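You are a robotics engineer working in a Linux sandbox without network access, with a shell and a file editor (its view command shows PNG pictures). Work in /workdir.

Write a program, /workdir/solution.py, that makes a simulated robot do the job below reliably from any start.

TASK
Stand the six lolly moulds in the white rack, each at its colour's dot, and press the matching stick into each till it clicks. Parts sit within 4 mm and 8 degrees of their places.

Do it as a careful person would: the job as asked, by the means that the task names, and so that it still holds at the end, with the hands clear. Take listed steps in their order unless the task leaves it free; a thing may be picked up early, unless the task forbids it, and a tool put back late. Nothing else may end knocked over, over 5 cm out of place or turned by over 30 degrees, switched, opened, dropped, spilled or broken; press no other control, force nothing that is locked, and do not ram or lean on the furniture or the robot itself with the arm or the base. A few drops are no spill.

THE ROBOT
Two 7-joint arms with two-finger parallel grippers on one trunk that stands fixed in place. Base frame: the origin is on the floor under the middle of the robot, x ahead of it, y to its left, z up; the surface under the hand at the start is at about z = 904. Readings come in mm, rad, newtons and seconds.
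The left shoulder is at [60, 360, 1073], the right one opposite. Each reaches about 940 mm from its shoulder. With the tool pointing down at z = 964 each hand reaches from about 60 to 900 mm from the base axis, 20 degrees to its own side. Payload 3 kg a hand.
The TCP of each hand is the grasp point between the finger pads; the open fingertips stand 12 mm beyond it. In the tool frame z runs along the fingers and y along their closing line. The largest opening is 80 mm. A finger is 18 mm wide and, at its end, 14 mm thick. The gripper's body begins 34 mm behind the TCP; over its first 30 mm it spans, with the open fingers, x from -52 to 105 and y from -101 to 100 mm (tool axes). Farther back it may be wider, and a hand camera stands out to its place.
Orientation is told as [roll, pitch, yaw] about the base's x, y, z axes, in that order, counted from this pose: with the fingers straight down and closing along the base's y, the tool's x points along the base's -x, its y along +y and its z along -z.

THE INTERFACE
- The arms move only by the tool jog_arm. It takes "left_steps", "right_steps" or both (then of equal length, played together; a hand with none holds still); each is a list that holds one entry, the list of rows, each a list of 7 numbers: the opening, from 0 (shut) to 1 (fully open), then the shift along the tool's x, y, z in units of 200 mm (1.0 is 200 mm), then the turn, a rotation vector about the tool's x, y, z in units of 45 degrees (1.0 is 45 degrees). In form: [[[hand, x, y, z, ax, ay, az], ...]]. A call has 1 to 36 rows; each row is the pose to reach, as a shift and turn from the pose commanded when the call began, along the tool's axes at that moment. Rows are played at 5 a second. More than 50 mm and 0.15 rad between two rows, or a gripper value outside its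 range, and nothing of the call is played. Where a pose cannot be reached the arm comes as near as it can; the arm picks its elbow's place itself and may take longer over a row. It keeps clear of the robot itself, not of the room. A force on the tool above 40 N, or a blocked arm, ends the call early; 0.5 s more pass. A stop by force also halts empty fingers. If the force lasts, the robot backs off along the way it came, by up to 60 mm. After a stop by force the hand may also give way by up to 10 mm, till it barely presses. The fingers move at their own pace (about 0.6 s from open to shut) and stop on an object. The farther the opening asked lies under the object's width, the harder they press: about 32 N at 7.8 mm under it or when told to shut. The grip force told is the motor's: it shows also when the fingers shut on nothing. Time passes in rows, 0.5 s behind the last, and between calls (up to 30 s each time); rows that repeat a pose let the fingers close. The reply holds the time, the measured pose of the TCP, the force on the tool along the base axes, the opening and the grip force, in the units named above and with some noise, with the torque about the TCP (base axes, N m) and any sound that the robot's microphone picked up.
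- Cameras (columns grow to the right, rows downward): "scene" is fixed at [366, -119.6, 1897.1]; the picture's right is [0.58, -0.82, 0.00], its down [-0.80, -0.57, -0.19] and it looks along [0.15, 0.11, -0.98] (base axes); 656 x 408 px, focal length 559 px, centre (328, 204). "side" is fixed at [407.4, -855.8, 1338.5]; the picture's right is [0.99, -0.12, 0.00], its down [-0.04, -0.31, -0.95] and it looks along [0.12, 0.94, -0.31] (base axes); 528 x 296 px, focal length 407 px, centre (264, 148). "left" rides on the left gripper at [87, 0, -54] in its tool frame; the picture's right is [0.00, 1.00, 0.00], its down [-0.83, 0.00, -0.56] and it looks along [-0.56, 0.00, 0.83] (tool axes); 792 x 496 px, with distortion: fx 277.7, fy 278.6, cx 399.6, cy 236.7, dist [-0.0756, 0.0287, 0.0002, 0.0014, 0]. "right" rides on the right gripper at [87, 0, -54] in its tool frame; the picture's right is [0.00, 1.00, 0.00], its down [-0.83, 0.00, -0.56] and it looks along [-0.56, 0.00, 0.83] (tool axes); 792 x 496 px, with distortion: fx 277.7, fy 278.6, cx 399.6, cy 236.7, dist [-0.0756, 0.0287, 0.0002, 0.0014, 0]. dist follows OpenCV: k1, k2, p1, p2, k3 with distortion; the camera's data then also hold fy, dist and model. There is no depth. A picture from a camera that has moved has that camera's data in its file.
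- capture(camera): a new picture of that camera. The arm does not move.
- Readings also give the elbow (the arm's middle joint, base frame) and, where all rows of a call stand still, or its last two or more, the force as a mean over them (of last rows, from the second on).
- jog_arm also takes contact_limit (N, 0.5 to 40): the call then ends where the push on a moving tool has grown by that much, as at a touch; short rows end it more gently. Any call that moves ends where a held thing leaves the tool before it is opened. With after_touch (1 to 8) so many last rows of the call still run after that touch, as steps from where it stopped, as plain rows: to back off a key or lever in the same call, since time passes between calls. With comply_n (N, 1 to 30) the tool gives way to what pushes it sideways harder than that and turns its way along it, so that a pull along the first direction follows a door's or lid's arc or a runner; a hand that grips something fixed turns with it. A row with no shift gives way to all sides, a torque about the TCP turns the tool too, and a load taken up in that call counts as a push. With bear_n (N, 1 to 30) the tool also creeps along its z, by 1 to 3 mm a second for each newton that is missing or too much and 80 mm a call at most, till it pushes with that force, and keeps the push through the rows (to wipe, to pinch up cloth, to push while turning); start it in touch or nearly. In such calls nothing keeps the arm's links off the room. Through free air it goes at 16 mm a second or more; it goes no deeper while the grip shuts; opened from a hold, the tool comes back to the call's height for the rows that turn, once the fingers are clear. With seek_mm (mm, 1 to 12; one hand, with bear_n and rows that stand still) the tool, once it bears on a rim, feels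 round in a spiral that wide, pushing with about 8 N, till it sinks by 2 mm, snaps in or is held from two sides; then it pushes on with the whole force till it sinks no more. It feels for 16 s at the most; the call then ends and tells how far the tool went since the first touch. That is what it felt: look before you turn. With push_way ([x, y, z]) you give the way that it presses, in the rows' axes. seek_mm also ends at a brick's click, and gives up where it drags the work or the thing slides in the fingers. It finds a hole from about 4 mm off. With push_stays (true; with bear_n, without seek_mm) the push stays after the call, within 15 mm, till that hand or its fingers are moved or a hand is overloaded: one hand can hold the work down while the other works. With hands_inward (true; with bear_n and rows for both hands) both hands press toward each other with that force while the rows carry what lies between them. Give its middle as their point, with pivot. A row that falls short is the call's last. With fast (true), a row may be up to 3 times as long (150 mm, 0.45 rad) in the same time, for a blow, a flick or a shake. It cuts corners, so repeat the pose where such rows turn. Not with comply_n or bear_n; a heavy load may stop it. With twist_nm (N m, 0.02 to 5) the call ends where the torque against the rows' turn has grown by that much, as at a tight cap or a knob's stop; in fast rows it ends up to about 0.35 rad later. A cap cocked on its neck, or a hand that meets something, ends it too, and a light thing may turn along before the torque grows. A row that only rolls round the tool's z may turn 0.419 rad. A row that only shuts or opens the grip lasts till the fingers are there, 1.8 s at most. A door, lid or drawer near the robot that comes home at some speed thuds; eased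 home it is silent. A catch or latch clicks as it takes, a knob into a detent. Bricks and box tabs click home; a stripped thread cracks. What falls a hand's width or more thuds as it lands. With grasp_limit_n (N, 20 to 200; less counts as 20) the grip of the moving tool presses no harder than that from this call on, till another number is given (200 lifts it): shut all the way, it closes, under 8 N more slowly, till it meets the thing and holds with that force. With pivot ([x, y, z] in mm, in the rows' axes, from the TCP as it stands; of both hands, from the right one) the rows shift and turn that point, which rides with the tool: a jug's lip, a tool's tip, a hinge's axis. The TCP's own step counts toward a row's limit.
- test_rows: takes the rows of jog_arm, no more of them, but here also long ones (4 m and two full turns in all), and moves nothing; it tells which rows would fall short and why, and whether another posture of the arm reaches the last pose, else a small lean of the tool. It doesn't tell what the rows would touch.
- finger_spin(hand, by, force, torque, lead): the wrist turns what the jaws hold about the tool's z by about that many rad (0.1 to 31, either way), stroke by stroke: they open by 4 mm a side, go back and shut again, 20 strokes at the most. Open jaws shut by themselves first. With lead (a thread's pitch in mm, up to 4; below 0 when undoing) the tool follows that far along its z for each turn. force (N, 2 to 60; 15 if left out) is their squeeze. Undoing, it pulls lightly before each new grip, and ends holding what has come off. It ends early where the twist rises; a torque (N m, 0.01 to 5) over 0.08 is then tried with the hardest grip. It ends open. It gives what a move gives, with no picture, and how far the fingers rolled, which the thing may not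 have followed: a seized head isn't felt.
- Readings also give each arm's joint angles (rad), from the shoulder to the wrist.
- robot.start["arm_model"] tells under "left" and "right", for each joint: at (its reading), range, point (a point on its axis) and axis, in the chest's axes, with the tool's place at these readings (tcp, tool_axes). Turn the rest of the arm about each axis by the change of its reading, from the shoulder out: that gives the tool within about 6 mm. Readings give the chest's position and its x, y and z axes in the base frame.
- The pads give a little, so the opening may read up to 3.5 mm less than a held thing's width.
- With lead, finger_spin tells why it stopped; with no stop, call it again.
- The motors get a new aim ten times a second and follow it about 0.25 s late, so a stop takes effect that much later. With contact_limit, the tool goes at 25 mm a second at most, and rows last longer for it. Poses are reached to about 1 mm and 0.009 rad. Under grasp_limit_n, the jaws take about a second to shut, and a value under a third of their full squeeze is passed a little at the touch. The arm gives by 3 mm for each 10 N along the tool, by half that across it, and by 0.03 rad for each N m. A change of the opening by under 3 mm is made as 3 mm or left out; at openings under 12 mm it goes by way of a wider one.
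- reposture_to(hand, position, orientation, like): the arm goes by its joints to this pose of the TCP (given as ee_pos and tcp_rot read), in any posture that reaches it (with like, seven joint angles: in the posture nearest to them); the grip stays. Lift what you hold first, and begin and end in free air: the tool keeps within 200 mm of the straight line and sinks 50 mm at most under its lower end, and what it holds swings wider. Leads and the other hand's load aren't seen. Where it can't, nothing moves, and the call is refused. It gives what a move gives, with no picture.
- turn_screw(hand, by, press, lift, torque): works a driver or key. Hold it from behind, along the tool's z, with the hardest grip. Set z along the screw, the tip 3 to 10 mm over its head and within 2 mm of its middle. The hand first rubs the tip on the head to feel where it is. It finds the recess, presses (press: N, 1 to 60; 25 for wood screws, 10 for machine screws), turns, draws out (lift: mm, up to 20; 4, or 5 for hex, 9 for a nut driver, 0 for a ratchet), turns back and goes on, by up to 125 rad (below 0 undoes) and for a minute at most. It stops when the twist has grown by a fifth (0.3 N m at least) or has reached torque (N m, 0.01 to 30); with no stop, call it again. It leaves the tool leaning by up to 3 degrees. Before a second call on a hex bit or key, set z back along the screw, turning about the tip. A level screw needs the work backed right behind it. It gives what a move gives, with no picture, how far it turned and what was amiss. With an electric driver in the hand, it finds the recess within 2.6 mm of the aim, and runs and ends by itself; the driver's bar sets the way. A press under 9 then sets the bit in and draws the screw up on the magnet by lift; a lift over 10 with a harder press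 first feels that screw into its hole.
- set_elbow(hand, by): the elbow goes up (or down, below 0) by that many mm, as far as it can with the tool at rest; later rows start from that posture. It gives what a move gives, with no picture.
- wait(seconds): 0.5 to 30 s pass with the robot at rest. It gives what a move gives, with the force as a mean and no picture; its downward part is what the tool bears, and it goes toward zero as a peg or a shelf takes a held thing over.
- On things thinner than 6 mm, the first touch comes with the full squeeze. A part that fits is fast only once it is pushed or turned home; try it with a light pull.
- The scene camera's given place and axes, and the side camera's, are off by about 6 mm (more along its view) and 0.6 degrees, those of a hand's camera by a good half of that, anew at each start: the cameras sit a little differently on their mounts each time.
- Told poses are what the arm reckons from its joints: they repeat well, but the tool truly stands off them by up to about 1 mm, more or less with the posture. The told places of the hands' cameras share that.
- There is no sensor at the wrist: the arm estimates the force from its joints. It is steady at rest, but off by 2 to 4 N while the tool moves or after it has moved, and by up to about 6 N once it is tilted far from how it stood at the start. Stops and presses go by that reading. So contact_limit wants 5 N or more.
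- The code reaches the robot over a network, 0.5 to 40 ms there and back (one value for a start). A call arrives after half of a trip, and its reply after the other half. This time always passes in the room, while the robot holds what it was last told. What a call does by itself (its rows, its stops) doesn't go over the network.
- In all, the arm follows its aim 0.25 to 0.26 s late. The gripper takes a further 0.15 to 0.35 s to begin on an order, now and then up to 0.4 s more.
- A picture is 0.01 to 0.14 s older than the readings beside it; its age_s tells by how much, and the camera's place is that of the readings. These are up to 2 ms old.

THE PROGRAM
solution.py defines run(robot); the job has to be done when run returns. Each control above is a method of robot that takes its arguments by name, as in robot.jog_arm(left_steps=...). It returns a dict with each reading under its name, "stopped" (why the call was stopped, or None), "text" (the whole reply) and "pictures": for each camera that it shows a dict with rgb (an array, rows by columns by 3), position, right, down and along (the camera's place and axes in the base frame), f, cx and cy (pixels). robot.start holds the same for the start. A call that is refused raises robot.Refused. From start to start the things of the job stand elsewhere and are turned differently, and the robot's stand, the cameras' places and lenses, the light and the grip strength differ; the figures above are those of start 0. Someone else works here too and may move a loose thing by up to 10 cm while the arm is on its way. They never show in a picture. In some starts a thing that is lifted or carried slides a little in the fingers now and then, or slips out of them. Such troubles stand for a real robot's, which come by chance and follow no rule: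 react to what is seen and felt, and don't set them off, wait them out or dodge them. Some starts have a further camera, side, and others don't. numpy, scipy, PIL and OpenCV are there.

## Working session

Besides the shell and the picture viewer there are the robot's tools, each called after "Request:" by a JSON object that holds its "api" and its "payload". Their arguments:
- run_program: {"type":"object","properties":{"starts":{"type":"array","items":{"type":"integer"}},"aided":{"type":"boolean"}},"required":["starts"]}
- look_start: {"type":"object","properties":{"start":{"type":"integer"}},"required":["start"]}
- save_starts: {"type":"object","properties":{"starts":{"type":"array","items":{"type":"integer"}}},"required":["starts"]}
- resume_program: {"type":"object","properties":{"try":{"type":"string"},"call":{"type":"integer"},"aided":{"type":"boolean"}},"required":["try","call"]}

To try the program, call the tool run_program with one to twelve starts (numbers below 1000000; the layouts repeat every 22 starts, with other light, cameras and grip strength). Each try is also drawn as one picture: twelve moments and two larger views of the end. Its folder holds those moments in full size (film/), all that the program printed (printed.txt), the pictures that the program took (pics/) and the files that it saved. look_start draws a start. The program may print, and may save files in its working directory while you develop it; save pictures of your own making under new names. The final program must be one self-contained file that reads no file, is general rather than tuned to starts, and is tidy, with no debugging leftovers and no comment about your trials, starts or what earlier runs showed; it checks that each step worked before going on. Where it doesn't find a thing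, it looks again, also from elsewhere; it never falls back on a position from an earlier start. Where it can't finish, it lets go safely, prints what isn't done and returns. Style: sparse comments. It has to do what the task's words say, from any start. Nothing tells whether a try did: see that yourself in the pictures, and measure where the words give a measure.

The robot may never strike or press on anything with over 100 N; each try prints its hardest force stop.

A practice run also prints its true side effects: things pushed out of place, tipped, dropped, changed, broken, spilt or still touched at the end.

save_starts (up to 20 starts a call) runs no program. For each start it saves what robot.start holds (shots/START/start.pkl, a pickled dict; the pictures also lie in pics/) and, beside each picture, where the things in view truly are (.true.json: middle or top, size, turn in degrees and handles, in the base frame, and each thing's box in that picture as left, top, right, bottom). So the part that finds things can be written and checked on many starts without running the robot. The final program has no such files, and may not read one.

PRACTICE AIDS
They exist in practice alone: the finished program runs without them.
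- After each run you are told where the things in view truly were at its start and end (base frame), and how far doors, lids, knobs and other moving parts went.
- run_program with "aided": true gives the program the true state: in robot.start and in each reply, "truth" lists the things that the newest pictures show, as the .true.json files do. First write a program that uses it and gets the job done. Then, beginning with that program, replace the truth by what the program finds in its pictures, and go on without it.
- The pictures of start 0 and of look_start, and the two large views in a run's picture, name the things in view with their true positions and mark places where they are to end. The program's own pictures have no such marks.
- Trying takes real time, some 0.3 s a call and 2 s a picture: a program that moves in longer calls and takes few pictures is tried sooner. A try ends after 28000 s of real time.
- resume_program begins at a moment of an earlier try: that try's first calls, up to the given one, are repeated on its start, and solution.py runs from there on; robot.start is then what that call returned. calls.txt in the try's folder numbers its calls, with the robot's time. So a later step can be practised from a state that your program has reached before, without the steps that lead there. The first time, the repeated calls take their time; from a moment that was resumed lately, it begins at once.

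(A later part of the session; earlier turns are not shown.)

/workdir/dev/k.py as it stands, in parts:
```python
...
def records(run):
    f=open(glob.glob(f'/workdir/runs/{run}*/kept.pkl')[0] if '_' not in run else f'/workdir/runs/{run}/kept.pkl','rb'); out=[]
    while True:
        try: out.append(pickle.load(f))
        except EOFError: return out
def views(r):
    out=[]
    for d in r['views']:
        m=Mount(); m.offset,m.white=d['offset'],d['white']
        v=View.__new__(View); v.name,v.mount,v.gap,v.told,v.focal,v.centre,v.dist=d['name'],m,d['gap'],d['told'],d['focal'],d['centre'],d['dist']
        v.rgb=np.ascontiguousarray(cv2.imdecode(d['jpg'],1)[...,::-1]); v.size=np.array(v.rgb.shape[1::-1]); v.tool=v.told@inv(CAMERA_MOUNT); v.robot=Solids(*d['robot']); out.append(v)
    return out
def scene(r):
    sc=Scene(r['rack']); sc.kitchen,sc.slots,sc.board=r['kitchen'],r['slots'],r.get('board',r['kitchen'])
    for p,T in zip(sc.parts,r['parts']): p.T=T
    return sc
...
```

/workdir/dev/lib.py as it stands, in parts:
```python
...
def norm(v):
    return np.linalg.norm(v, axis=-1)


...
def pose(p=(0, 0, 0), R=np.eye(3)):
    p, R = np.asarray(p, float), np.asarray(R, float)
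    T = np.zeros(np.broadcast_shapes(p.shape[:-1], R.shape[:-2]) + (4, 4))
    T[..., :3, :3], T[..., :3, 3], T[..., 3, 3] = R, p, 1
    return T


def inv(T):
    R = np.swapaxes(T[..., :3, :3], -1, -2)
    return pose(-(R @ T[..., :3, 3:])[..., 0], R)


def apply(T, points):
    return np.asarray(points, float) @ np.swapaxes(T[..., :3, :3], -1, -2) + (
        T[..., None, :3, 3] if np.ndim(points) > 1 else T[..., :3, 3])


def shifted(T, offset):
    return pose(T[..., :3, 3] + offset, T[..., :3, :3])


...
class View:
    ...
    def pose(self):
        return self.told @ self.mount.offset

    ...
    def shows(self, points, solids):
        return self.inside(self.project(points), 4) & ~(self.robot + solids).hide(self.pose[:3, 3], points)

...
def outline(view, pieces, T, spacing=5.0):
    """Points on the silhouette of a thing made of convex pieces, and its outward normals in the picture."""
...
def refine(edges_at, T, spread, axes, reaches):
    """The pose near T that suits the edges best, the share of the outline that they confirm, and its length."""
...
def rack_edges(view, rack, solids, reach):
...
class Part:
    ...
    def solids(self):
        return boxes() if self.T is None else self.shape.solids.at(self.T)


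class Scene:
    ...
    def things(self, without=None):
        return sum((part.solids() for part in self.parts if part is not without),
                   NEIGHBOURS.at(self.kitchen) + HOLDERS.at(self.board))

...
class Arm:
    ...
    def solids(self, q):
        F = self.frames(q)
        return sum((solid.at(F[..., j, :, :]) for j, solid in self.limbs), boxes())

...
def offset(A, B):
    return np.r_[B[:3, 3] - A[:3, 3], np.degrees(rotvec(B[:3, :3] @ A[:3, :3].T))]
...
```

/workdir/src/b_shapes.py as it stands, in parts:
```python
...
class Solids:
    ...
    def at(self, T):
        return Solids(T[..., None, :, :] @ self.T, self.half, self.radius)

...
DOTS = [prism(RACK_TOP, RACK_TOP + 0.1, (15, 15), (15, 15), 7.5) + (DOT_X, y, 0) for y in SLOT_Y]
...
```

```bash
cd /workdir && cat src/b_shapes.py; cat dev/k2.py dev/k.py
```

```text
# ---------------------------------------------------------------- shapes

class Solids:
    """Boxes with rounded edges; their poses may have leading axes for many cases at once."""

    def __init__(self, T, half, radius):
        self.T, self.half, self.radius = T, half, radius

    def __add__(self, other):
        cases = np.broadcast_shapes(self.T.shape[:-3], other.T.shape[:-3])
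        return Solids(np.concatenate([np.broadcast_to(s.T, cases + s.T.shape[-3:]) for s in (self, other)], -3),
                      np.vstack([self.half, other.half]), np.r_[self.radius, other.radius])

    def at(self, T):
        return Solids(T[..., None, :, :] @ self.T, self.half, self.radius)

    def grown(self, margin):
        return Solids(self.T, self.half, self.radius + margin)

    def bounds(self):
        reach = (np.abs(self.T[..., :3, :3]) * self.half[:, None]).sum(-1) + self.radius[:, None]
        return self.T[..., :3, 3] - reach, self.T[..., :3, 3] + reach

    def clearance(self, fixed, limit):
        """For each case a lower bound of the gap to the fixed solids, up to `limit`."""
        cases = self.T.shape[:-3]
        T = self.T.reshape((-1,) + self.T.shape[-3:])
        low, high = (b.reshape(-1, len(self.half), 3) for b in self.bounds())
        result = np.full(len(T), float(limit))
        for k, (start, end) in enumerate(zip(*fixed.bounds())):
            near = True
            for axis in (2, 0, 1):
                near = near & (low[..., axis] < end[axis] + limit) & (high[..., axis] > start[axis] - limit)
            case, box = np.nonzero(near)
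            if len(case):
                gaps = box_gaps(inv(fixed.T[k]) @ T[case, box], fixed.half[k], self.half[box])
                np.minimum.at(result, case, gaps - fixed.radius[k] - self.radius[box])
        return result.reshape(cases)

    def hide(self, eye, points):
        """Which points lie behind one of the solids, seen from the eye."""
        T, size = inv(self.T), self.half + 0.7 * self.radius[:, None]
        start, hidden = apply(T, eye).T, [np.zeros(0, bool)]
        for first in range(0, len(points), 1000):
            way = (points[first:first + 1000] - eye) @ T[:, :3, :3].transpose(1, 2, 0) + 1e-9
            middle, spread = -start[:, None] / way, size.T[:, None] / np.abs(way)
            enter, leave = (middle - spread).max(0), (middle + spread).min(0)
            hidden.append(((enter < leave) & (enter < 1) & (leave > 0)).any(1))
        return np.concatenate(hidden)

    def distance(self, points):
        out = np.abs(apply(inv(self.T), points)) - self.half[:, None]
        return (norm(np.maximum(out, 0)) + np.minimum(out.max(-1), 0) - self.radius[:, None]).min(0)


def boxes(*rows):
    """Solids from rows of x0, x1, y0, y1, z0, z1 and, if rounded, the radius."""
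    rows = np.array([(*row, 0)[:7] for row in rows], float).reshape(-1, 7)
    low, high, radius = rows[:, 0:6:2], rows[:, 1:6:2], rows[:, 6]
    return Solids(pose((low + high) / 2), np.maximum((high - low) / 2 - radius[:, None], 0), radius)


def box_gaps(T, a, b):
    """Separation of boxes b, at the poses T, from the box a at the origin."""
    R, t = T[:, :3, :3], T[:, :3, 3]
    A = np.abs(R)
    faces = np.stack([np.abs(t) - a - (A * b[:, None]).sum(2),
                      np.abs((t[:, :, None] * R).sum(1)) - b - a @ A])
    gap = np.where(faces.max(-1) > 0, norm(np.maximum(faces, 0)), faces.max(-1)).max(0)
    i, j = [1, 2, 0], [2, 0, 1]
    edges = (np.abs(t[:, j, None] * R[:, i] - t[:, i, None] * R[:, j])
             - a[i, None] * A[:, j] - a[j, None] * A[:, i]
             - b[:, None, i] * A[:, :, j] - b[:, None, j] * A[:, :, i])
    edges = np.where(A < 0.999, edges / np.sqrt(np.maximum(1 - A * A, 1e-6)), -np.inf)
    return np.maximum(gap, edges.max((1, 2)))


def prism(z0, z1, lower, upper, radius):
    """Corners of an upright piece whose ends are rounded rectangles of these sizes."""
    angles = np.radians(np.arange(4)[:, None] * 90 + np.linspace(0.01, 89.99, 4)).ravel()
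    ring = np.c_[np.cos(angles), np.sin(angles)]
    return np.vstack([np.c_[np.sign(ring) * (np.array(size) / 2 - radius) + ring * radius, np.full(16, z)]
                      for z, size in ((z0, lower), (z1, upper))])


def yawed(x, y, degrees):
    return pose((x, y, 0), about(EZ, degrees))


# The rack's frame: origin under its middle, y along the row of slots, x away from the dots.
PITCH, RACK_TOP, DOT_X, SEAT = 54.0, 52.0, -23.0, 7.0
SLOT_Y = (np.arange(6) - 2.5) * PITCH
RACK = boxes((-36, 36, -168, 168, 0, 12), (-34, 22, -168, 168, 0, RACK_TOP))
PLATE = [prism(RACK_TOP - 3, RACK_TOP, (56, 57), (56, 57), 0) + (-6, y, 0) for y in np.linspace(-139.5, 139.5, 6)]
DOTS = [prism(RACK_TOP, RACK_TOP + 0.1, (15, 15), (15, 15), 7.5) + (DOT_X, y, 0) for y in SLOT_Y]

# The board's frame: origin on the counter under its middle, axes as the rack's.
COUNTER_HEIGHT, BOARD_THICKNESS = 904.0, 10.0
RACK_ON_BOARD = pose((4, 0, BOARD_THICKNESS))
BOARD = boxes((-140, 140, -185, 185, 0, BOARD_THICKNESS), (-130, -102, -160, 160, 0, 14))
HOLDERS = boxes((-133, -99, -168, 168, 10, 64), (95, 131, -168, 168, 10, 30))

# What to keep clear of, in the kitchen's frame: that of the board as it is first seen.
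COUNTER = boxes((-600, 400, -1200, 1200, -60, 0))
SCALE = boxes((-110, 110, -85, 85, 0, 18)).at(yawed(-40, -335, -6))
NEIGHBOURS = boxes(
    (-92, 177, 241, 409, -60, 206, 52),                                         # toaster
    (-120, -88, 303, 349, 141, 167, 5), (-103, -88, 282, 309, 23, 50, 4),       # its lever and knob
    (-75, 115, 460, 685, -40, 220, 40),                                         # kettle
    (85, 205, -460, -338, -50, 160, 42), (137, 153, -345, -288, 28, 137, 7),    # jug and handle
    (-150, -40, -560, -450, -30, 100, 30),                                      # mug
    (231, 293, -27, 35, 0, 80, 25),                                             # timer
    (186, 328, -234, -92, -10, 134, 70),                                        # teapot
    (210, 246, -110, -32, 40, 146, 14), (255, 300, -290, -220, 25, 128, 12),    # its spout and handle
    (244, 330, -410, -290, 0, 210),                                             # packet
    (305, 400, -1200, 1200, 0, 900),                                            # wall
    (21, 400, -22, 1200, 522, 1200),                                            # cupboard
    (159, 400, -1200, -71, 500, 530), (235, 400, -400, -100, 330, 500))         # shelf

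# In the tool's frame; a finger's y counts from its pad.
FINGER = boxes((-9, 9, 0, 15, -8, 12), (-10, 10, 0, 21, -19, -6), (-10.5, 10.5, 0, 27, -34, -17))
PAD = prism(-5.4, 8.6, (18, 8), (18, 8), 0) + (0.8, 4.8, 0)
PAD_POINTS = grid(np.linspace(-8, 8, 9), [0], np.linspace(-5, 11, 11)).reshape(-1, 3)
HAND = boxes((-21, 21, -102, 102, -108, -33, 6))
PALM = HAND + boxes((-52, -20, -17, 17, -80, -43, 2), (72, 108, -14, 14, -81, -46, 3), (20, 86, -6, 6, -100, -66),
                    (-45, 45, -45, 45, -215, -105, 28), (-30, 30, -92, 92, -162, -113, 18),
                    (-12, 12, -108, 108, -132, -100, 10))


def fingers(gap):
    side = np.multiply.outer(np.asarray(gap, float) / 2, EY)
    return FINGER.at(pose(side)) + FINGER.at(pose(-side, about(EZ, 180)))


def gripper(gap):
    return fingers(gap) + PALM


SPARE = 12.0
Holds = collections.namedtuple('Holds', 'poses widths costs shares')


def twins(poses):
    """Tool poses in a part's frame, and the same for the part turned by half a turn."""
    return np.stack([poses, HALF_TURN @ poses])


class Shape:
    """A kind of part. Its z runs from the closed end or the blade to the mouth or the handle; x is the wide way."""

    def __init__(self, name, height, pieces, solids, rests, slabs):
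        self.name, self.height, self.pieces, self.solids = name, height, pieces, solids
        self.corners = np.vstack(pieces)
        self.rests = np.array([about(axis, -tilt) for axis, tilt in rests])
        points = np.random.default_rng(0).uniform((-34, -26, -58), (34, 26, 58), (6000, 3))
        distance = solids.distance(points)
        self.core, self.shell = points[distance < 0][:70], points[(distance > 5) & (distance < 10)][:90]
        self.holds = Holds(*map(np.concatenate, zip(*(self.holds_on(*slab) for slab in slabs))))

    def holds_on(self, slab, closing, points, margin, cost):
        """The holds at these points that pinch the slab and keep `margin` off the rest of the part."""
        ways = about(closing, np.arange(0, 360, 15)) @ np.roll(closing, 1)
        poses = pose(grid(*points).reshape(-1, 1, 3), frame(ways, np.cross(closing, ways))).reshape(-1, 4, 4)
        covered = (slab.distance(apply(poses, PAD_POINTS).reshape(-1, 3)) < 0).reshape(len(poses), -1).mean(1)
        width = 2 * abs(slab.half[0] @ closing)
        free = gripper(width + 2 * margin).at(poses).clearance(self.solids, 9) > margin - 0.2
        good = np.flatnonzero(free & (covered > 0.15))
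        poses, widths = poses[good], np.full(len(good), width)
        return poses, widths, cost + 2 * (1 - covered[good]) ** 2, self.overlap(poses, np.eye(3)[None], widths)

    def overlap(self, holds, skews, widths):
        """The share of the worse placed pad that meets the part as the fingers close."""
        pads, ways, shares = PAD_POINTS @ skews.transpose(0, 2, 1), skews[:, None, :, 1], []
        for side in (0.35, -0.35):
            points = apply(holds, pads + ways * ((side * widths[:, None] - pads[..., 1]) / ways[..., 1])[..., None])
            shares.append((self.solids.distance(points.reshape(-1, 3)) < 0).reshape(-1, len(PAD_POINTS)).mean(1))
        return np.minimum(*shares)

    def ups(self, T):
        """The directions that would be straight up if the part at T were at rest on something level."""
        return np.vstack([self.rests[:, 2], self.rests[:, 2] * (-1, -1, 1)]) @ T[:3, :3].T

    def lying(self, rests, step):
        return (about(EZ, np.arange(0, 360, step))[:, None] @ self.rests[rests]).reshape(-1, 3, 3)


MOUTH = prism(39.6, 39.7, (35.1, 19.1), (35.1, 19.1), 1.5)
TUBE, TUBE_LEVELS = boxes((-19.5, 19.5, -11.5, 11.5, -40, 40)), (30, 21, 5, -12, -28)
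MOULD = Shape(
    'mould', SEAT + 40,
    [np.vstack([prism(-39.8, -38.6, (30.4, 14.6), (32.9, 17.1), 3), prism(-38.6, 39.7, (32.9, 17.1), (38.7, 22.7), 3)])],
    boxes((-17.5, 17.5, -9.5, 9.5, -40, -13, 2), (-18.5, 18.5, -10.5, 10.5, -17, 17, 2),
          (-19.5, 19.5, -11.5, 11.5, 13, 40, 2)),
    rests=((EX, 88), (EX, 0), (EY, 88), (EX, 180)),
    slabs=((TUBE, EY, ([0], [0], TUBE_LEVELS), 3, 0), (TUBE, EY, ([-12, 12], [0], TUBE_LEVELS), 3, 0.5),
           (TUBE, EX, ([0], [-8.5, 0, 8.5], TUBE_LEVELS), 3, 0.3)))

HANDLE, CAP = boxes((-9, 9, -6, 6, 7, 45)), boxes((-22, 22, -14, 14, 3.4, 7.3))
BLADE, PLUG = boxes((-5.3, 5.3, -1.5, 1.5, -47, -3)), boxes((-15.2, 15.2, -7.8, 7.8, -3.8, 4, 1))
HANDLE_END = [(40 + 7 * np.sin(a), 4 + 14 * np.cos(a)) for a in np.radians([0, 30, 60, 90])]
CAP_BORDER = ([-12, 0, 12], [20.5, 21.5], [5.35]), ([28], [-6, 0, 6], [5.35]), ([-24.5, 24.5], [14, 18], [5.35])
STICK = Shape(
    'stick', SEAT + 77,
    [prism(-46.8, -3, (10.6, 3), (10.6, 3), 1), prism(-3.8, 4, (30.4, 15.6), (30.4, 15.6), 2),
     prism(3.5, 7.3, (43.8, 27.8), (43.8, 27.8), 5),
     np.vstack([prism(6, z, (18, 12), (width, 12), 2) for z, width in HANDLE_END])],
    BLADE + PLUG + CAP + boxes((-9, 9, -6, 6, 4, 47, 3)),
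    rests=((EX, 102), (EX, 0), (EY, 111)),
    slabs=((HANDLE, EY, ([0], [0], [23, 28, 36]), 3, 0), (HANDLE, EY, ([-5, 5], [0], [23, 28]), 3, 0.3),
           (HANDLE, EX, ([0], [-7, -4, 0, 4, 7], [22, 27, 34]), 3, 0.3),
           (BLADE, EX, ([0], [-3, 3], [-22, -36]), 3, 1), (BLADE, EY, ([0], [0], [-22, -38]), 3, 0.8),
           *((CAP, closing, points, 0.5, 1.5) for closing in (EZ, -EZ) for points in CAP_BORDER)))


"""in-hand overlays: white = fit, green = previous hold"""
from k import *
ims=[]
for a in sys.argv[1:]:
    run,ts=a.split(':'); R=records(run)
    for t in ts.split(','):
        for i,r in enumerate(R):
            if int(r['time'])==int(t) and r['kind'] in('hand','hover'):
                sc=scene(r); v=views(r)[0]; p=sc.parts[r['part']]
                prev=v.tool@inv(r['load'][1]) if r['kind']=='hand' else p.T
                im=crop(v,sc,p,[r['T'],prev],mm=60); cv2.putText(im,run[-2:]+' '+t+' '+r['kind'],(5,15),0,.5,(0,255,255),1); ims.append(im)
cv2.imwrite('/workdir/v/a.png',tile(ims,min(3,len(ims))))
"""Replay of kept records."""
import sys; sys.path.insert(0,'/workdir/dev')
from lib import *
import glob
from geo import tile
def records(run):
    f=open(glob.glob(f'/workdir/runs/{run}*/kept.pkl')[0] if '_' not in run else f'/workdir/runs/{run}/kept.pkl','rb'); out=[]
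    while True:
        try: out.append(pickle.load(f))
        except EOFError: return out
def views(r):
    out=[]
    for d in r['views']:
        m=Mount(); m.offset,m.white=d['offset'],d['white']
        v=View.__new__(View); v.name,v.mount,v.gap,v.told,v.focal,v.centre,v.dist=d['name'],m,d['gap'],d['told'],d['focal'],d['centre'],d['dist']
        v.rgb=np.ascontiguousarray(cv2.imdecode(d['jpg'],1)[...,::-1]); v.size=np.array(v.rgb.shape[1::-1]); v.tool=v.told@inv(CAMERA_MOUNT); v.robot=Solids(*d['robot']); out.append(v)
    return out
def scene(r):
    sc=Scene(r['rack']); sc.kitchen,sc.slots,sc.board=r['kitchen'],r['slots'],r.get('board',r['kitchen'])
    for p,T in zip(sc.parts,r['parts']): p.T=T
    return sc
def crop(v,sc,part,Ts,size=420,mm=75):
    P=Ts[0][:3,3]; c=v.project(P); rr=mm*v.focal[0]/norm(v.local(P)); k=size/2/rr
    M=np.array([[k,0,-(c[0]-rr)*k],[0,k,-(c[1]-rr)*k]])
    im=cv2.warpAffine(np.ascontiguousarray(v.rgb[...,::-1]),M,(size,size),flags=cv2.INTER_CUBIC)
    for T,col in zip(Ts,((255,255,255),(0,255,0),(255,0,255))):
        p,_=outline(v,part.shape.pieces,T,3); sh=v.shows(p,sc.obstacles(part))
        for q,s in zip(v.project(p),sh): cv2.circle(im,tuple(np.round(M[:,:2]@q+M[:,2]).astype(int)),1 if s else 0,col,-1)
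    return im
if __name__=='__main__':
    R=records(sys.argv[1]); ims=[]
    for t in sys.argv[2:]:
        for r in R:
            if int(r['time'])==int(t) and r['part'] is not None:
                sc=scene(r); v=views(r)[0]; im=crop(v,sc,sc.parts[r['part']],[r['T']]); cv2.putText(im,t+' '+r['kind'],(5,15),0,.5,(0,255,255),1); ims.append(im)
    cv2.imwrite('/workdir/v/a.png',tile(ims,min(3,len(ims))))
```

```bash
cd /workdir/dev && python - <<'E'
from k import *
np.set_printoptions(precision=1,suppress=True,linewidth=200)
import os
for run in sorted(os.listdir('/workdir/runs')):
    if run[:3] not in ('021','022','023','024','025','026') or not os.path.exists(f'/workdir/runs/{run}/kept.pkl'): continue
    R=records(run); errs=[]
    for r in R:
        if 'rack' in r['truth']:
            e=r['rack'][:2,3]-np.array(r['truth']['rack']['centre'][:2]); errs.append((r['time'],r['kind'],e))
    if not errs: continue
    E=np.array([e for _,_,e in errs]); med=np.median(E,0)
    bad=[(int(t),k,(e-med).round(1).tolist()) for t,k,e in errs if norm(e-med)>2.5]
    print(run,len(errs),med,len(bad),bad[:3],bad[-1:])
E
cat ../src/c_view.py
```

```text
021_start28 8 [0.2 0.3] 0 [] []
022_start23 125 [-0.1 -0.5] 4 [(176, 'hand', [2.8, 0.5]), (176, 'check', [2.8, 0.5]), (659, 'hand', [-0.9, 2.4])] [(659, 'check', [-0.9, 2.4])]
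022_start27 84 [-0.2 -0.5] 4 [(793, 'hand', [-3.8, 3.4]), (793, 'check', [-3.8, 3.4]), (797, 'hand', [-3.8, 3.4])] [(797, 'check', [-3.8, 3.4])]
022_start28 114 [0.3 1. ] 0 [] []
022_start34 104 [-1.1  0.2] 0 [] []
022_start36 80 [-1.   0.5] 0 [] []
022_start41 118 [ 0.6 -0.2] 0 [] []
023_start44 104 [-0.3  0.2] 0 [] []
023_start46 106 [ 0.2 -0.6] 2 [(220, 'hand', [-2.8, 0.1]), (220, 'check', [-2.8, 0.1])] [(220, 'check', [-2.8, 0.1])]
023_start47 86 [0.2 0.1] 4 [(91, 'hand', [-2.6, -1.1]), (91, 'check', [-2.6, -1.1]), (127, 'hand', [-2.6, -0.3])] [(127, 'check', [-2.6, -0.3])]
023_start48 124 [-0.6 -0.7] 14 [(216, 'hover', [-4.4, -0.4]), (216, 'check', [-4.4, -0.4]), (221, 'hand', [-4.4, -0.4])] [(615, 'check', [3.2, 0.3])]
023_start49 120 [-1.4 -0.2] 4 [(521, 'hand', [-4.9, -2.4]), (521, 'check', [-4.9, -2.4]), (525, 'hand', [-4.7, -2.1])] [(525, 'check', [-4.7, -2.1])]
023_start51 104 [-0.1 -0.9] 2 [(153, 'hand', [-3.1, -1.6]), (153, 'check', [-3.1, -1.6])] [(153, 'check', [-3.1, -1.6])]
024_start52 86 [ 0.3 -0.1] 0 [] []
024_start53 117 [-0.4 -0.2] 2 [(185, 'hand', [-2.8, -1.4]), (185, 'check', [-2.8, -1.4])] [(185, 'check', [-2.8, -1.4])]
024_start54 86 [0.6 0.5] 0 [] []
024_start55 109 [ 0.3 -0.2] 10 [(196, 'hand', [-3.0, -0.4]), (196, 'check', [-3.0, -0.4]), (200, 'hand', [-3.0, 0.1])] [(305, 'check', [2.2, -1.7])]
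024_start57 99 [0.5 0. ] 4 [(223, 'hand', [-14.4, -3.6]), (223, 'check', [-14.4, -3.6]), (500, 'hover', [-2.3, -1.1])] [(500, 'check', [-2.3, -1.1])]
024_start59 92 [0.8 0.4] 4 [(204, 'hand', [-2.4, -1.4]), (204, 'check', [-2.4, -1.4]), (210, 'hand', [-2.4, -1.4])] [(210, 'check', [-2.4, -1.4])]
026_start60 143 [-0.2 -0.1] 38 [(327, 'hover', [4.7, -1.3]), (327, 'check', [4.7, -1.3]), (332, 'hand', [4.7, -1.3])] [(788, 'check', [-6.6, 1.6])]
026_start61 98 [ 0.2 -0.4] 22 [(234, 'hover', [-2.4, -0.9]), (234, 'check', [-2.4, -0.9]), (240, 'hand', [-2.4, -0.9])] [(351, 'check', [-2.5, -0.6])]
026_start62 91 [-0.2 -0.6] 8 [(146, 'hand', [-4.5, -1.3]), (146, 'check', [-4.5, -1.3]), (149, 'hand', [-2.8, -0.7])] [(274, 'check', [-5.2, 0.9])]
026_start64 98 [-0.8 -0.4] 8 [(127, 'hand', [-2.2, 2.0]), (127, 'check', [-2.2, 2.0]), (198, 'hand', [-4.3, 3.3])] [(286, 'check', [2.8, 0.6])]
026_start65 109 [-0.9  0.2] 6 [(118, 'hand', [-6.0, -0.1]), (118, 'check', [-6.0, -0.1]), (150, 'hand', [-3.1, 0.4])] [(153, 'check', [-3.2, 0.3])]
026_start79 86 [ 0.4 -0.2] 0 [] []


# ---------------------------------------------------------------- pictures

CAMERA_MOUNT = pose((86.6, 0, -54.1), frame((-0.5615, 0, 0.8275), EY))
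MOUNT_SPREAD = np.array([2.3, 2.3, 4, 0.004, 0.004, 0.004])
# Where each colour lies in hue (degrees) and saturation (percent); gloss pales a colour and shade deepens it.
TINT_AREAS = (((-14, 34), (6, 34), (12, 75), (7, 120), (-14, 120)),
              ((9, 35), (22, 35), (25, 50), (29.5, 68), (33, 120), (8, 120), (13, 75)),
              ((44, 30), (68, 30), (68, 120), (33, 120), (39, 68), (41.5, 50)),
              ((85, 34), (145, 34), (145, 120), (72, 120), (72, 62)),
              ((196, 32), (236, 32), (236, 120), (196, 120)),
              ((247, 26), (309, 26), (309, 120), (247, 120)))
TINT_TABLES = [cv2.GaussianBlur(cv2.fillPoly(np.zeros((121, 720), np.float32),
                                             [np.int32((np.array(area) + (30, 0)) * (2, 1))], 1), (0, 0), 2.5, None, 4)
               for area in TINT_AREAS]


class Mount:
    """What has been measured of a camera: its offset from the told place, and its white."""

    def __init__(self):
        self.offset, self.white = np.eye(4), np.ones(3)


class View:
    """A picture with its camera, and the parts of the robot that may hide things in it."""

    def __init__(self, name, picture, mount, robot, gap=0.0):
        self.name, self.rgb, self.mount, self.gap = name, np.asarray(picture['rgb']), mount, gap
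        self.told = pose(picture['position'], frame(picture['along'], picture['right']))
        self.focal = np.array([picture['f'], picture.get('fy', picture['f'])])
        self.centre = np.array([picture['cx'], picture['cy']])
        self.dist = np.asarray(picture.get('dist', np.zeros(5)), float)
        self.size = np.array(self.rgb.shape[1::-1])
        self.tool = self.told @ inv(CAMERA_MOUNT)
        self.robot = robot + (fingers(gap) + HAND).at(self.tool) if name in HANDS else robot

    @property
    def pose(self):
        return self.told @ self.mount.offset

    def local(self, points):
        T = self.pose
        return (np.asarray(points, float) - T[:3, 3]) @ T[:3, :3]

    def project(self, points):
        local = self.local(points)
        depth = np.maximum(local[..., 2], 1e-3)
        x, y = local[..., 0] / depth, local[..., 1] / depth
        k1, k2, p1, p2, k3 = self.dist
        r = np.minimum(x * x + y * y, 5.0)
        g = 1 + r * (k1 + r * (k2 + r * k3))
        return np.stack([x * g + 2 * p1 * x * y + p2 * (r + 2 * x * x),
                         y * g + 2 * p2 * x * y + p1 * (r + 2 * y * y)], -1) * self.focal + self.centre

    def inside(self, pixels, border=0):
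        return ((pixels >= border) & (pixels <= self.size - 1 - border)).all(-1)

    def shows(self, points, solids):
        return self.inside(self.project(points), 4) & ~(self.robot + solids).hide(self.pose[:3, 3], points)

    def hsv(self, rgb=None):
        rgb = cv2.GaussianBlur(self.rgb.astype(np.float32), (0, 0), 0.7) if rgb is None else rgb
        return np.moveaxis(cv2.cvtColor((rgb / self.mount.white).astype(np.float32), cv2.COLOR_RGB2HSV), -1, 0)

    def shades(self):
        return np.log(cv2.GaussianBlur(self.rgb.astype(np.float32), (0, 0), 0.8) + 14)

    def darkness(self):
        return 1.5 * (6 - self.shades.max(-1))

    def tints(self):
        """For each of the six colours, how surely each pixel has it."""
        hue, saturation, value = self.hsv()
        column, line, lit = (hue + 30) % 360 * 2, saturation * 100, np.clip((value - 6) / 16, 0, 1)
        return [cv2.remap(table, column, line, cv2.INTER_LINEAR) * lit for table in TINT_TABLES]


def sample(image, pixels):
    flat = np.asarray(pixels, np.float32).reshape(-1, 2)
    padded = np.pad(flat, ((0, -len(flat) % 512), (0, 0))).reshape(-1, 512, 2)
    values = cv2.remap(image, padded, None, cv2.INTER_LINEAR)
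    return values.reshape((-1,) + image.shape[2:])[:len(flat)].reshape(pixels.shape[:-1] + image.shape[2:])


def outline(view, pieces, T, spacing=5.0):
    """Points on the silhouette of a thing made of convex pieces, and its outward normals in the picture."""
    hulls = []
    for piece in pieces:
        corners = apply(T, piece)
        local = view.local(corners)
        if local[:, 2].min() > 15:
            flat = (local[:, :2] / local[:, 2:] * view.focal).astype(np.float32)
            order = cv2.convexHull(flat, returnPoints=False)[:, 0]
            order = np.r_[order, order[0]]
            sides = np.diff(flat[order], axis=0)
            hulls.append((corners[order], flat[order], unit(sides[:, ::-1] * (1, -1)), norm(sides)))
    points, normals = [np.zeros((0, 3))], [np.zeros((0, 2))]
    for k, (corners, flat, outward, lengths) in enumerate(hulls):
        along = np.r_[0, np.cumsum(lengths)]
        marks = np.arange(spacing / 2, along[-1], max(spacing, along[-1] / 150))
        side = np.searchsorted(along, marks) - 1
        share = ((marks - along[side]) / lengths[side])[:, None]
        beside = flat[side] + share * (flat[side + 1] - flat[side]) + 2 * outward[side]
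        free = np.ones(len(side), bool)
        for _, other, other_outward, _ in hulls[:k] + hulls[k + 1:]:
            free &= (beside @ other_outward.T > (other[:-1] * other_outward).sum(1)).any(1)
        points.append((corners[side] + share * (corners[side + 1] - corners[side]))[free])
        normals.append(outward[side][free])
    return np.vstack(points), np.vstack(normals)


def find_edges(view, pixels, normals, belongs, reach, run):
    """How far out (px) along each normal the thing ends, and how clearly.

    The map `belongs` fails where a face is glossy, so smooth stretches up to `run` px long count as the thing's too.
    """
    def line(image, steps):
        return sample(image, pixels[:, None] + steps[..., None] * normals[:, None]).astype(np.float32)

    span = int(np.ceil(reach))
    steps = np.arange(-span - 3 - int(run), span + 4)
    shades, own = line(view.shades, steps), line(belongs, steps)
    rough = np.cumsum(3 * np.maximum(norm(np.diff(shades, axis=1, prepend=shades[:, :1])) - 0.04, 0) + 0.01, 1)
    joined = np.exp(np.maximum.accumulate(np.log(own + 1e-6) + rough, 1) - rough)
    last = lambda values, shift: values[:, len(steps) - 2 * span - 4 + shift:len(steps) - 3 + shift]
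    jump = norm(last(shades, 2) - last(shades, -2) + last(shades, 1) - last(shades, -1)) / 2
    fall = (np.clip((jump - 0.06) / 0.16, 0, 1) * jump / (ndimage.maximum_filter1d(jump, 5) + 1e-6)
            * (np.maximum(last(joined, -2), last(joined, -3)) - (last(own, 2) + last(own, 3)) / 2))
    best = (fall * (1 - 0.5 * np.abs(np.arange(-span, span + 1)) / reach)).argmax(1)
    colours = line(view.rgb, best[:, None] - span + np.arange(-2.75, 3, 0.5))
    change = colours[:, :2].mean(1) - colours[:, -2:].mean(1)
    share = ((colours - colours[:, -2:].mean(1)[:, None]) @ change[..., None])[..., 0] / (norm(change) ** 2 + 1)[:, None]
    offsets = best - span - 3 + np.clip((share - 0.15) / 0.7, 0, 1).sum(1) / 2
    clear = np.clip(fall[np.arange(len(best)), best] * 2.5 - 0.4, 0, 1)
    return offsets, clear * view.inside(pixels + offsets[:, None] * normals, 3)


class Edges:
    """The edges found in a picture near the expected outline of a thing."""

    def __init__(self, view, points, normals, belongs, reach, run=0):
        self.view, self.points = view, points
        pixels, scale = view.project(points), view.focal[0] / np.median(norm(view.local(points)))
        self.offsets, self.weights = find_edges(view, pixels, normals, belongs, max(3, reach * scale), run * scale)
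        self.slopes = ((view.project(points[:, None] + 0.01 * np.eye(3)) - pixels[:, None]) * normals[:, None]).sum(-1) * 100

    def by_motion(self, T):
        """How the outline shifts when the thing makes a small motion with the frame T."""
        slopes = self.slopes @ T[:3, :3]
        return np.c_[slopes, np.cross(apply(inv(T), self.points), slopes)]


def robust_step(rows, offsets, weights, x, spread, scale):
    """The step that explains most offsets, for unknowns now at x and expected within `spread` of zero."""
    step = np.zeros(len(x))
    for width in (4, 2, 1, 1):
        w = weights / (1 + ((offsets - rows @ step) / (scale * width)) ** 2) ** 2 / (2 * scale) ** 2
        step = np.linalg.solve(rows.T @ (rows * w[:, None]) + np.diag(spread ** -2.0),
                               rows.T @ (w * offsets) - x / spread ** 2)
    return step


Fit = collections.namedtuple('Fit', 'T agreement seen')


def refine(edges_at, T, spread, axes, reaches):
    """The pose near T that suits the edges best, the share of the outline that they confirm, and its length."""
    x, best = np.zeros(6), Fit(T, 0.0, 0)
    for reach in reaches:
        found = edges_at(best.T, reach)
        if not found:
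            return Fit(T, 0.0, 0)
        rows = np.vstack([e.by_motion(axes @ pose(x[:3])) for e in found])
        offsets, weights = np.concatenate([e.offsets for e in found]), np.concatenate([e.weights for e in found])
        step = robust_step(rows, offsets, weights, x, np.array(spread, float), 0.6 + reach / 4)
        x += step
        confirmed = weights * np.exp(-((offsets - rows @ step) / 1.6) ** 2)
        moved = axes @ small(x) @ inv(axes) @ T
        best = Fit(pose(moved[:3, 3], turn(rotvec(moved[:3, :3]))), confirmed.sum() / (len(weights) + 8), len(weights))
    return best


# ---------------------------------------------------------------- the rack

def dot_candidates(view, height):
    """Round coloured spots on white in the plane at this height."""
    step = 1.5
    points = grid(np.arange(250, 1000, step), np.arange(-600, 600, step), [height])[:, :, 0]
    flat = sample(view.rgb, view.project(points)).astype(np.float32)
    white = np.log(flat.min(-1) + 12)
    tint = np.log(flat.max(-1) + 12) - white
    radius = norm(grid(*[np.arange(-8, 9) * step] * 2))
    disc, ring = (radius < 5.5), (radius > 8.5) & (radius < 10.6)
    mean = lambda image, k: cv2.filter2D(image, -1, (k / k.sum()).astype(np.float32))
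    spread = np.sqrt(np.maximum(mean(white ** 2, ring) - mean(white, ring) ** 2, 0))
    score = np.minimum(mean(tint, disc) - mean(tint, ring), mean(white, ring) - mean(white, disc)) - spread
    score[mean(tint, ring) > 0.55] = 0
    peaks = (score == ndimage.maximum_filter(score, 9)) & (score > 0.12)
    order = np.argsort(-score[peaks])[:40]
    return points[peaks][order]


def find_rack(views):
    """Rough pose of the rack's foot, from the row of dots in any of the pictures."""
    best, best_score = None, 0
    for view in views:
        spots = dot_candidates(view, COUNTER_HEIGHT + BOARD_THICKNESS + RACK_TOP)
        for a, b in itertools.combinations(spots, 2):
            if abs(norm(b - a) - PITCH) > 5:
                continue
            for first in range(5):
                row = a + np.outer(np.arange(6) - first, b - a)
                gaps = norm(row[:, None] - spots)
                seen = gaps.min(1) < 7
                score = seen.sum() - gaps.min(1)[seen].mean() / 10 + 0.5 * (view.name in HANDS)
                if seen.all() and score > best_score:
                    best, best_score = (view, spots[gaps.argmin(1)]), score
    if best is None:
        return None
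    view, row = best
    across = unit(np.cross(row[-1] - row[0], EZ))
    bars = (row[1:] + row[:-1]) / 2
    sides = [sample(view.rgb, view.project(bars + s * 28 * across)).min(-1).mean() for s in (1, -1)]
    across *= 1 if sides[0] > sides[1] else -1
    return pose(row.mean(0) - DOT_X * across - RACK_TOP * EZ, frame(EZ, across))


def rack_edges(view, rack, solids, reach):
    _, saturation, value = view.hsv()
    found = []
    for pieces, belongs in ((DOTS, np.minimum(saturation * 2.5, 1)),
                            (PLATE, np.clip(1 - saturation * 3, 0, 1) * np.minimum(value / 110, 1))):
        points, normals = outline(view, pieces, rack, 3 if pieces is DOTS else 8)
        shown = view.shows(points, solids)
        if shown.any():
            found.append(Edges(view, points[shown], normals[shown], belongs, reach))
    return found


def pad_edges(view, reach):
    pieces = [PAD * (1, side, 1) + side * view.gap / 2 * EY for side in (1, -1)]
    points, normals = outline(view, pieces, view.tool, 4)
    outer = np.abs(apply(inv(view.tool), points)[:, 1]) > view.gap / 2 + 4
    return Edges(view, points[outer], normals[outer], view.darkness, reach)


def calibrate(views, rack, solids):
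    """Fit the rack's pose together with the cameras' offsets on their mounts."""
    mounts = list({view.name: view.mount for view in views}.items())
    spread = np.r_[30, 30, 1, 0.001, 0.001, 0.1,
                   np.concatenate([MOUNT_SPREAD * (1 if name in HANDS else 2) for name, _ in mounts])]
    x = np.zeros(len(spread))
    for reach in (12, 12, 8, 5, 3, 2, 1, 1):
        rows, found = [], []
        for view in views:
            column = 6 + 6 * [name for name, _ in mounts].index(view.name)
            on_rack = rack_edges(view, rack @ small(x[:6]), solids, reach)
            for edges in on_rack + ([pad_edges(view, reach)] if view.name in HANDS else []):
                block = np.zeros((len(edges.points), len(x)))
                block[:, :6] = edges.by_motion(rack) * (edges in on_rack)
                block[:, column:column + 6] = -edges.by_motion(view.pose)
                rows.append(block)
                found.append(edges)
        x += robust_step(np.vstack(rows), np.concatenate([e.offsets for e in found]),
                         np.concatenate([e.weights for e in found]), x, spread, 0.4 + reach / 4)
        for (_, mount), offset in zip(mounts, x[6:].reshape(-1, 6)):
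            mount.offset = small(offset)
    return rack @ small(x[:6])


def balance_white(views, rack, solids):
    points = apply(rack, grid([-28, -20], SLOT_Y[1:] - PITCH / 2, [RACK_TOP + 0.5]).reshape(-1, 3))
    for mount in {view.mount for view in views}:
        whites = np.vstack([sample(view.rgb, view.project(points))[view.shows(points, solids)]
                            for view in views if view.mount is mount])
        if len(whites):
            mount.white = np.median(whites, 0) / np.median(whites, 0).mean()


def read_dots(views, rack, solids):
    """For each colour the slot whose dot has it."""
    dots, votes = apply(rack, grid([DOT_X], SLOT_Y, [RACK_TOP + 0.5]).reshape(-1, 3)), np.zeros((6, 6))
    for view in views:
        votes += np.stack([sample(tint, view.project(dots)) for tint in view.tints]) * view.shows(dots, solids)
    colours, slots = linear_sum_assignment(-votes)
    return slots if (votes[colours, slots] > 0.5).sum() >= 5 else None
```

```bash
cd /workdir/dev && cat > t_rack2.py <<'E'
from k import *
np.set_printoptions(precision=1,suppress=True,linewidth=200)
import os
rows=[]
for run in sys.argv[1:]:
    R=records(run); base=None
    for r in R:
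        if r['kind']=='survey' and 'rack' in r['truth']:
            base=r['rack'],np.array(r['truth']['rack']['centre']),r['truth']['rack'].get('turn',0)
        if r['kind'] not in('hand','hover') or base is None: continue
        t=r['truth']['rack']
        start=shifted(base[0],(np.array(t['centre'])-base[1])*(1,1,0))
        sc=scene(r); v=views(r)[0]; solids=sc.things()
        if r['kind']=='hand': solids=solids+sc.parts[r['part']].shape.solids.at(r['T'])
        reaches=(5,3,1.5,1)
        fit=refine(lambda T,reach:rack_edges(v,T,solids,reach),start,(5,5,.01,1e-4,1e-4,5/200),start,reaches)
        stay=refine(lambda T,reach:rack_edges(v,T,solids,reach),start,(.5,.5,.01,1e-4,1e-4,.002),start,(1.5,1))
        e=rack_edges(v,fit.T,solids,1)
        p,n=outline(v,DOTS,fit.T,3); nd=v.shows(p,solids).sum() if len(p) else 0
        c=apply(inv(start),v.pose[:3,3])
        rows.append((run,r['time'],r['kind'],offset(start,fit.T),fit.agreement,fit.seen,stay.agreement,nd,c))
pickle.dump(rows,open('/tmp/rackrows_%s.pkl'%sys.argv[1],'wb'))
for x in rows:
    if x[4]>0.4 and x[5]>40 and norm(x[3][:2])>2.3: print(x[0],int(x[1]),x[2],x[3][[0,1,5]],'ag %.2f seen %d stay %.2f dots %d'%x[4:8],x[8].round())
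print(len(rows))
E
export OMP_NUM_THREADS=1; (python t_rack2.py 026_start60 026_start61 026_start62 026_start64 026_start65 > /tmp/o1 &  python t_rack2.py 024_start57 024_start55 023_start48 023_start49 022_start27 > /tmp/o2; wait); cat /tmp/o1 /tmp/o2
```

```text
026_start60 310 hand [ 4.5 -1.2  0.5] ag 0.48 seen 93 stay 0.44 dots 40 [-368.  -57.   74.]
026_start60 410 hand [ 5.1 -0.2  0.6] ag 0.49 seen 93 stay 0.42 dots 38 [-360.  -52.   73.]
026_start60 681 hand [-6.3  1.7 -0.8] ag 0.49 seen 48 stay 0.19 dots 18 [-326.  -43.  104.]
026_start61 221 hand [-3.1 -0.9 -0.4] ag 0.60 seen 63 stay 0.46 dots 27 [-237.   77.  162.]
026_start61 267 hover [-3.8 -0.2 -0.2] ag 0.52 seen 52 stay 0.37 dots 5 [241. 117. 223.]
026_start61 279 hand [-2.3 -0.7 -1.3] ag 0.47 seen 73 stay 0.45 dots 17 [239. 116. 222.]
026_start62 139 hover [-4.2 -1.4  0.2] ag 0.51 seen 114 stay 0.27 dots 35 [112. 179. 110.]
026_start62 146 hand [-2.4 -0.9  0.3] ag 0.61 seen 113 stay 0.46 dots 31 [112. 179. 162.]
026_start62 265 hover [-3.   0.4 -0.6] ag 0.50 seen 107 stay 0.37 dots 61 [-285.   -0.  127.]
026_start62 271 hand [-4.5  0.7  0.2] ag 0.54 seen 85 stay 0.36 dots 42 [-283.    3.  120.]
026_start64 120 hover [-2.1  1.8 -0.8] ag 0.61 seen 162 stay 0.49 dots 71 [109. -66. 141.]
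026_start64 191 hover [-4.3  3.2 -0. ] ag 0.53 seen 53 stay 0.20 dots 0 [173. -25. 187.]
026_start64 281 hover [ 3.   0.4 -0.5] ag 0.58 seen 109 stay 0.43 dots 58 [-258.  -10.  154.]
026_start65 111 hover [-6.1 -0.  -0.2] ag 0.45 seen 98 stay 0.36 dots 31 [240.  67. 151.]
026_start65 143 hover [-3.7  0.3 -1.3] ag 0.59 seen 109 stay 0.42 dots 39 [106. -17. 137.]
026_start65 150 hand [-3.4  0.3 -1.1] ag 0.62 seen 101 stay 0.43 dots 35 [107. -19. 152.]
263
024_start57 152 hover [-2.2 -1.1 -0.2] ag 0.42 seen 144 stay 0.33 dots 54 [108. 122. 139.]
024_start57 320 hand [-2.9  0.4  0.1] ag 0.71 seen 41 stay 0.03 dots 0 [165. -82. 191.]
024_start57 482 hand [-2.5 -1.2 -0.4] ag 0.67 seen 69 stay 0.44 dots 25 [ -2. 203. 268.]
024_start55 191 hover [-2.4 -0.6 -0.2] ag 0.55 seen 66 stay 0.49 dots 31 [-387.  160.  148.]
024_start55 278 hand [ 2.8 -1.6  1. ] ag 0.64 seen 107 stay 0.44 dots 55 [-336.  176.  191.]
023_start48 66 hover [-2.5 -0.8  0.4] ag 0.60 seen 198 stay 0.48 dots 91 [-151. -109.  123.]
023_start48 204 hand [-4.5 -1.3  0.5] ag 0.66 seen 85 stay 0.19 dots 42 [-300.   44.  139.]
023_start48 364 hand [-3.7 -0.9  0.6] ag 0.64 seen 223 stay 0.31 dots 125 [-221.   69.  199.]
023_start48 517 hover [ 0.5 -2.6  0.5] ag 0.57 seen 74 stay 0.42 dots 44 [-351.   19.  158.]
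023_start48 591 hand [ 3.1 -0.  -0.4] ag 0.62 seen 120 stay 0.44 dots 64 [-336. -134.  197.]
023_start49 516 hover [-6.1 -1.9  0.6] ag 0.49 seen 60 stay 0.06 dots 31 [-322.   -1.  155.]
023_start49 521 hand [-3.3 -1.4  0.6] ag 0.48 seen 57 stay 0.14 dots 32 [-320.    1.  150.]
022_start27 787 hover [-3.7  3.6 -0.1] ag 0.60 seen 44 stay 0.25 dots 20 [-377.   68.  155.]
258
```

```bash
cd /workdir/dev && python - <<'E'
from k import *
np.set_printoptions(precision=1,suppress=True,linewidth=200)
import os
for run in sorted(os.listdir('/workdir/runs')):
    if run[:3] not in ('022','023','024','026') or not os.path.exists(f'/workdir/runs/{run}/kept.pkl'): continue
    R=[r for r in records(run) if 'rack' in r['truth']]
    C=np.array([r['truth']['rack']['centre'] for r in R]); 
    d=norm(np.diff(C[:,:2],axis=0))
    S=[(r['rack'][:2,3]-r['truth']['rack']['centre'][:2]).round(1).tolist() for r in R if r['kind']=='survey']
    print(run,'total',C[-1]-C[0],'steps>1.5',[(int(R[i+1]['time']),d[i].round(1)) for i in np.flatnonzero(d>1.5)],'survey err',S)
print(R[0]['truth']['rack'])
E
```

```text
022_start23 total [0. 1. 0.] steps>1.5 [] survey err [[0.2, -0.3], [-0.1, -1.0], [-0.3, -0.8], [0.2, -0.4], [0.2, -0.7]]
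022_start27 total [2. 0. 0.] steps>1.5 [(129, np.float64(2.0))] survey err [[-0.4, -0.4], [-0.2, -0.4], [-0.3, -0.3], [-0.2, -0.4], [-0.2, -0.7], [-0.1, -0.4], [-0.0, -0.4], [-0.2, -0.7]]
022_start28 total [ 0. -2.  0.] steps>1.5 [] survey err [[0.3, 1.0], [0.3, 0.7], [0.2, 0.8], [0.2, 1.1]]
022_start34 total [ 2. -1.  0.] steps>1.5 [] survey err [[-1.0, 0.0], [-1.2, 0.1]]
022_start36 total [ 0. -1.  0.] steps>1.5 [] survey err [[-0.7, 0.4], [-0.8, 0.3]]
022_start41 total [ 1. -1.  0.] steps>1.5 [] survey err [[0.4, -0.1], [0.5, -0.4], [0.6, -0.5], [0.3, -0.6]]
023_start44 total [0. 0. 0.] steps>1.5 [] survey err [[-0.3, -0.2], [-0.1, -0.3]]
023_start46 total [-1.  0.  0.] steps>1.5 [] survey err [[-0.3, -0.6], [0.2, -0.8], [0.3, -0.8], [-0.0, -0.6]]
023_start47 total [0. 0. 0.] steps>1.5 [] survey err [[0.4, 0.2], [0.5, -0.1]]
023_start48 total [0. 1. 0.] steps>1.5 [] survey err [[-0.5, 0.1], [-0.7, -0.4], [-0.6, -0.4], [-0.9, -0.8]]
023_start49 total [ 0. -1.  0.] steps>1.5 [(107, np.float64(2.2))] survey err [[-1.0, -0.2], [-1.0, -0.3], [-1.2, -0.6]]
023_start51 total [ 2. -1.  0.] steps>1.5 [(153, np.float64(2.8)), (183, np.float64(2.0))] survey err [[-0.3, -0.6], [-0.3, -0.1]]
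024_start52 total [0. 0. 0.] steps>1.5 [] survey err [[0.3, -0.1], [-0.1, -0.4]]
024_start53 total [-1.  0.  0.] steps>1.5 [] survey err [[-0.3, -0.3], [-0.3, -0.1], [-0.1, 0.0]]
024_start54 total [0. 0. 0.] steps>1.5 [] survey err [[0.4, -0.2], [0.7, 0.1]]
024_start55 total [2. 1. 0.] steps>1.5 [] survey err [[-0.1, -0.2], [-1.0, -0.3], [-0.7, -0.2]]
024_start57 total [13.  3.  0.] steps>1.5 [(223, np.float64(13.6))] survey err [[0.7, 0.0], [0.8, 0.0], [0.4, -0.1]]
024_start59 total [ 1. -1.  0.] steps>1.5 [] survey err [[-0.1, -0.0], [-0.4, 0.8]]
026_start60 total [-1.  0.  0.] steps>1.5 [] survey err [[-0.3, -0.5], [-0.1, -0.1], [-0.1, -0.1]]
026_start61 total [0. 0. 0.] steps>1.5 [] survey err [[0.5, -0.5], [0.3, -0.0]]
026_start62 total [-1.  0.  0.] steps>1.5 [] survey err [[-0.5, -0.4], [-0.7, -0.6], [-0.3, -0.2]]
026_start64 total [ 1. -1.  0.] steps>1.5 [] survey err [[-0.8, -0.2], [-1.2, -0.3]]
026_start65 total [0. 0. 0.] steps>1.5 [] survey err [[-0.7, 0.2], [-0.9, 0.3], [-0.7, 0.2]]
026_start79 total [ 0. -1.  0.] steps>1.5 [] survey err [[0.7, -0.5], [0.5, -0.3]]
{'name': 'lolly rack', 'centre': [654.0, 5.0, 940.0], 'size': [336.0, 72.0, 52.0], 'yaw': -90.0, 'tilt': 0, 'foot_top_z': [914.0, 966.0]}
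```

```bash
cd /workdir && awk '($1+0>=195 && $1+0<=250) || ($1=="." && $2+0>=195 && $2+0<=250)' runs/024_start57/log.txt | cut -c1-200; cd dev; cat t_tr2.py; python t_tr2.py 024_start57 200 260 2>&1 | head -20
```

```text
      . 196.0 l n12 [654. 140. 980.] e[-0.1 -0.5 10. ] F[-1.5  1.9 -2.4] g21.8 stopped in row 12 (left hand): the force on the tool changed by as much as was asked; the  
196   lowered -2.0 0 0 [-1.5, 1.9, -2.4]
      . 197.1 l n1 [654. 139. 990.] e[-0.1  0.   0. ] F[-1.6  1.9 -3. ] g34.9  
      . 198.4 l n4 [ 654.  139. 1037.] e[-0.2  0.4  0. ] F[-0.3 -0.5 -1.1] g34.9  
      . 214.0 l n15 [ 330.  430. 1194.] e[-0.8 -0.3  1.4] F[-1.9  1.  -2. ] g80.0  
      . 217.6 r n15 [ 763. -130. 1024.] e[-1.8  1.5  0.3] F[-0.3  0.6  0.2] g40.0  
217 take orange mould right cost 4.8 tilt 7 yaw 82 [ 0.4  0.  29.2] w 23.0 op 40
217   hover 0.83 93 [ 0.3  1.2 -0.  -0.2 -0.2 -0.2]
      . 220.3 r n7 [ 764. -129.  983.] e[-0.4 -0.6 -1. ] F[0.  1.2 0.3] g40.0  
      . 221.4 r n1 [ 764. -129.  983.] e[-1.2 -0.5 -0.8] F[-1.8  0.1  1.1] g23.0  
221   gap 23.0
      . 223.9 r n9 [ 764. -129. 1078.] e[ 0.1 -0.2 -0.1] F[ 0.7 -0.2  0. ] g21.8  
223   hand 0.75 157 [-0.8  0.2 -1.4 -0.4 -0.7 -0.8]
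223 TROUBLE the rack has moved
      . 224.8 r n1 [ 764. -129. 1078.] e[-0.5  0.1 -0.2] F[ 0.5 -0.3  0. ] g21.8  
      . 226.3 r n5 [ 764. -129. 1113.] e[-0.7  0.1 -0.3] F[0.2 0.  2.2] g21.8  
      . 236.3 r n27 [ 381.    6. 1007.] e[ 67.9 -48.6  92.3] F[0.1 0.8 0.9] g0.0 stopped in row 22 (right hand): the held thing left the tool; the commanded pose is now th thud
      . 243.4 r n26 [448. -42. 904.] e[-0.1 -0.3 48.4] F[ 0.8  0.3 -0.1] g0.0 stopped in row 22 (right hand): the force on the tool changed by as much as was asked; the 
      . 244.5 r n1 [448. -43. 952.] e[0.2 0.1 0.5] F[0.4 0.2 1.2] g34.9  
      . 245.8 r n4 [448. -43. 987.] e[ 0.6  0.  -0.3] F[0.  0.9 0.2] g34.9  
      . 247.5 r n1 [448. -43. 987.] e[ 0.4  0.  -0.1] F[-0.6  0.  -0.1] g34.9  0.61
from k import *
np.set_printoptions(precision=1,suppress=True,linewidth=200)
for run in sys.argv[1:]:
  last={}
  for r in records(run):
    for k in ('drying board','rack'):
        t=r['truth'].get(k)
        if t is None: continue
        v=np.r_[t['centre'],t.get('turn',t.get('yaw',0))]
        if k not in last or np.abs(v-last[k]).max()>2.5: print(run,int(r['time']),r['kind'],k,v, t if k not in last and len(sys.argv)<3 else ''); last[k]=v
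024_start57 30 survey drying board [650.   5. 936. -90.] 
024_start57 30 survey rack [654.   5. 940. -90.] 
024_start57 223 hand drying board [674.   8. 936. -92.] 
024_start57 223 hand rack [667.   9. 940. -92.] 
Traceback (most recent call last):
  File "/workdir/dev/t_tr2.py", line 5, in <module>
    for r in records(run):
             ~~~~~~~^^^^^
  File "/workdir/dev/k.py", line 7, in records
    f=open(glob.glob(f'/workdir/runs/{run}*/kept.pkl')[0] if '_' not in run else f'/workdir/runs/{run}/kept.pkl','rb'); out=[]
           ~~~~~~~~~~~~~~~~~~~~~~~~~~~~~~~~~~~~~~~~~~~^^^
IndexError: list index out of range
```

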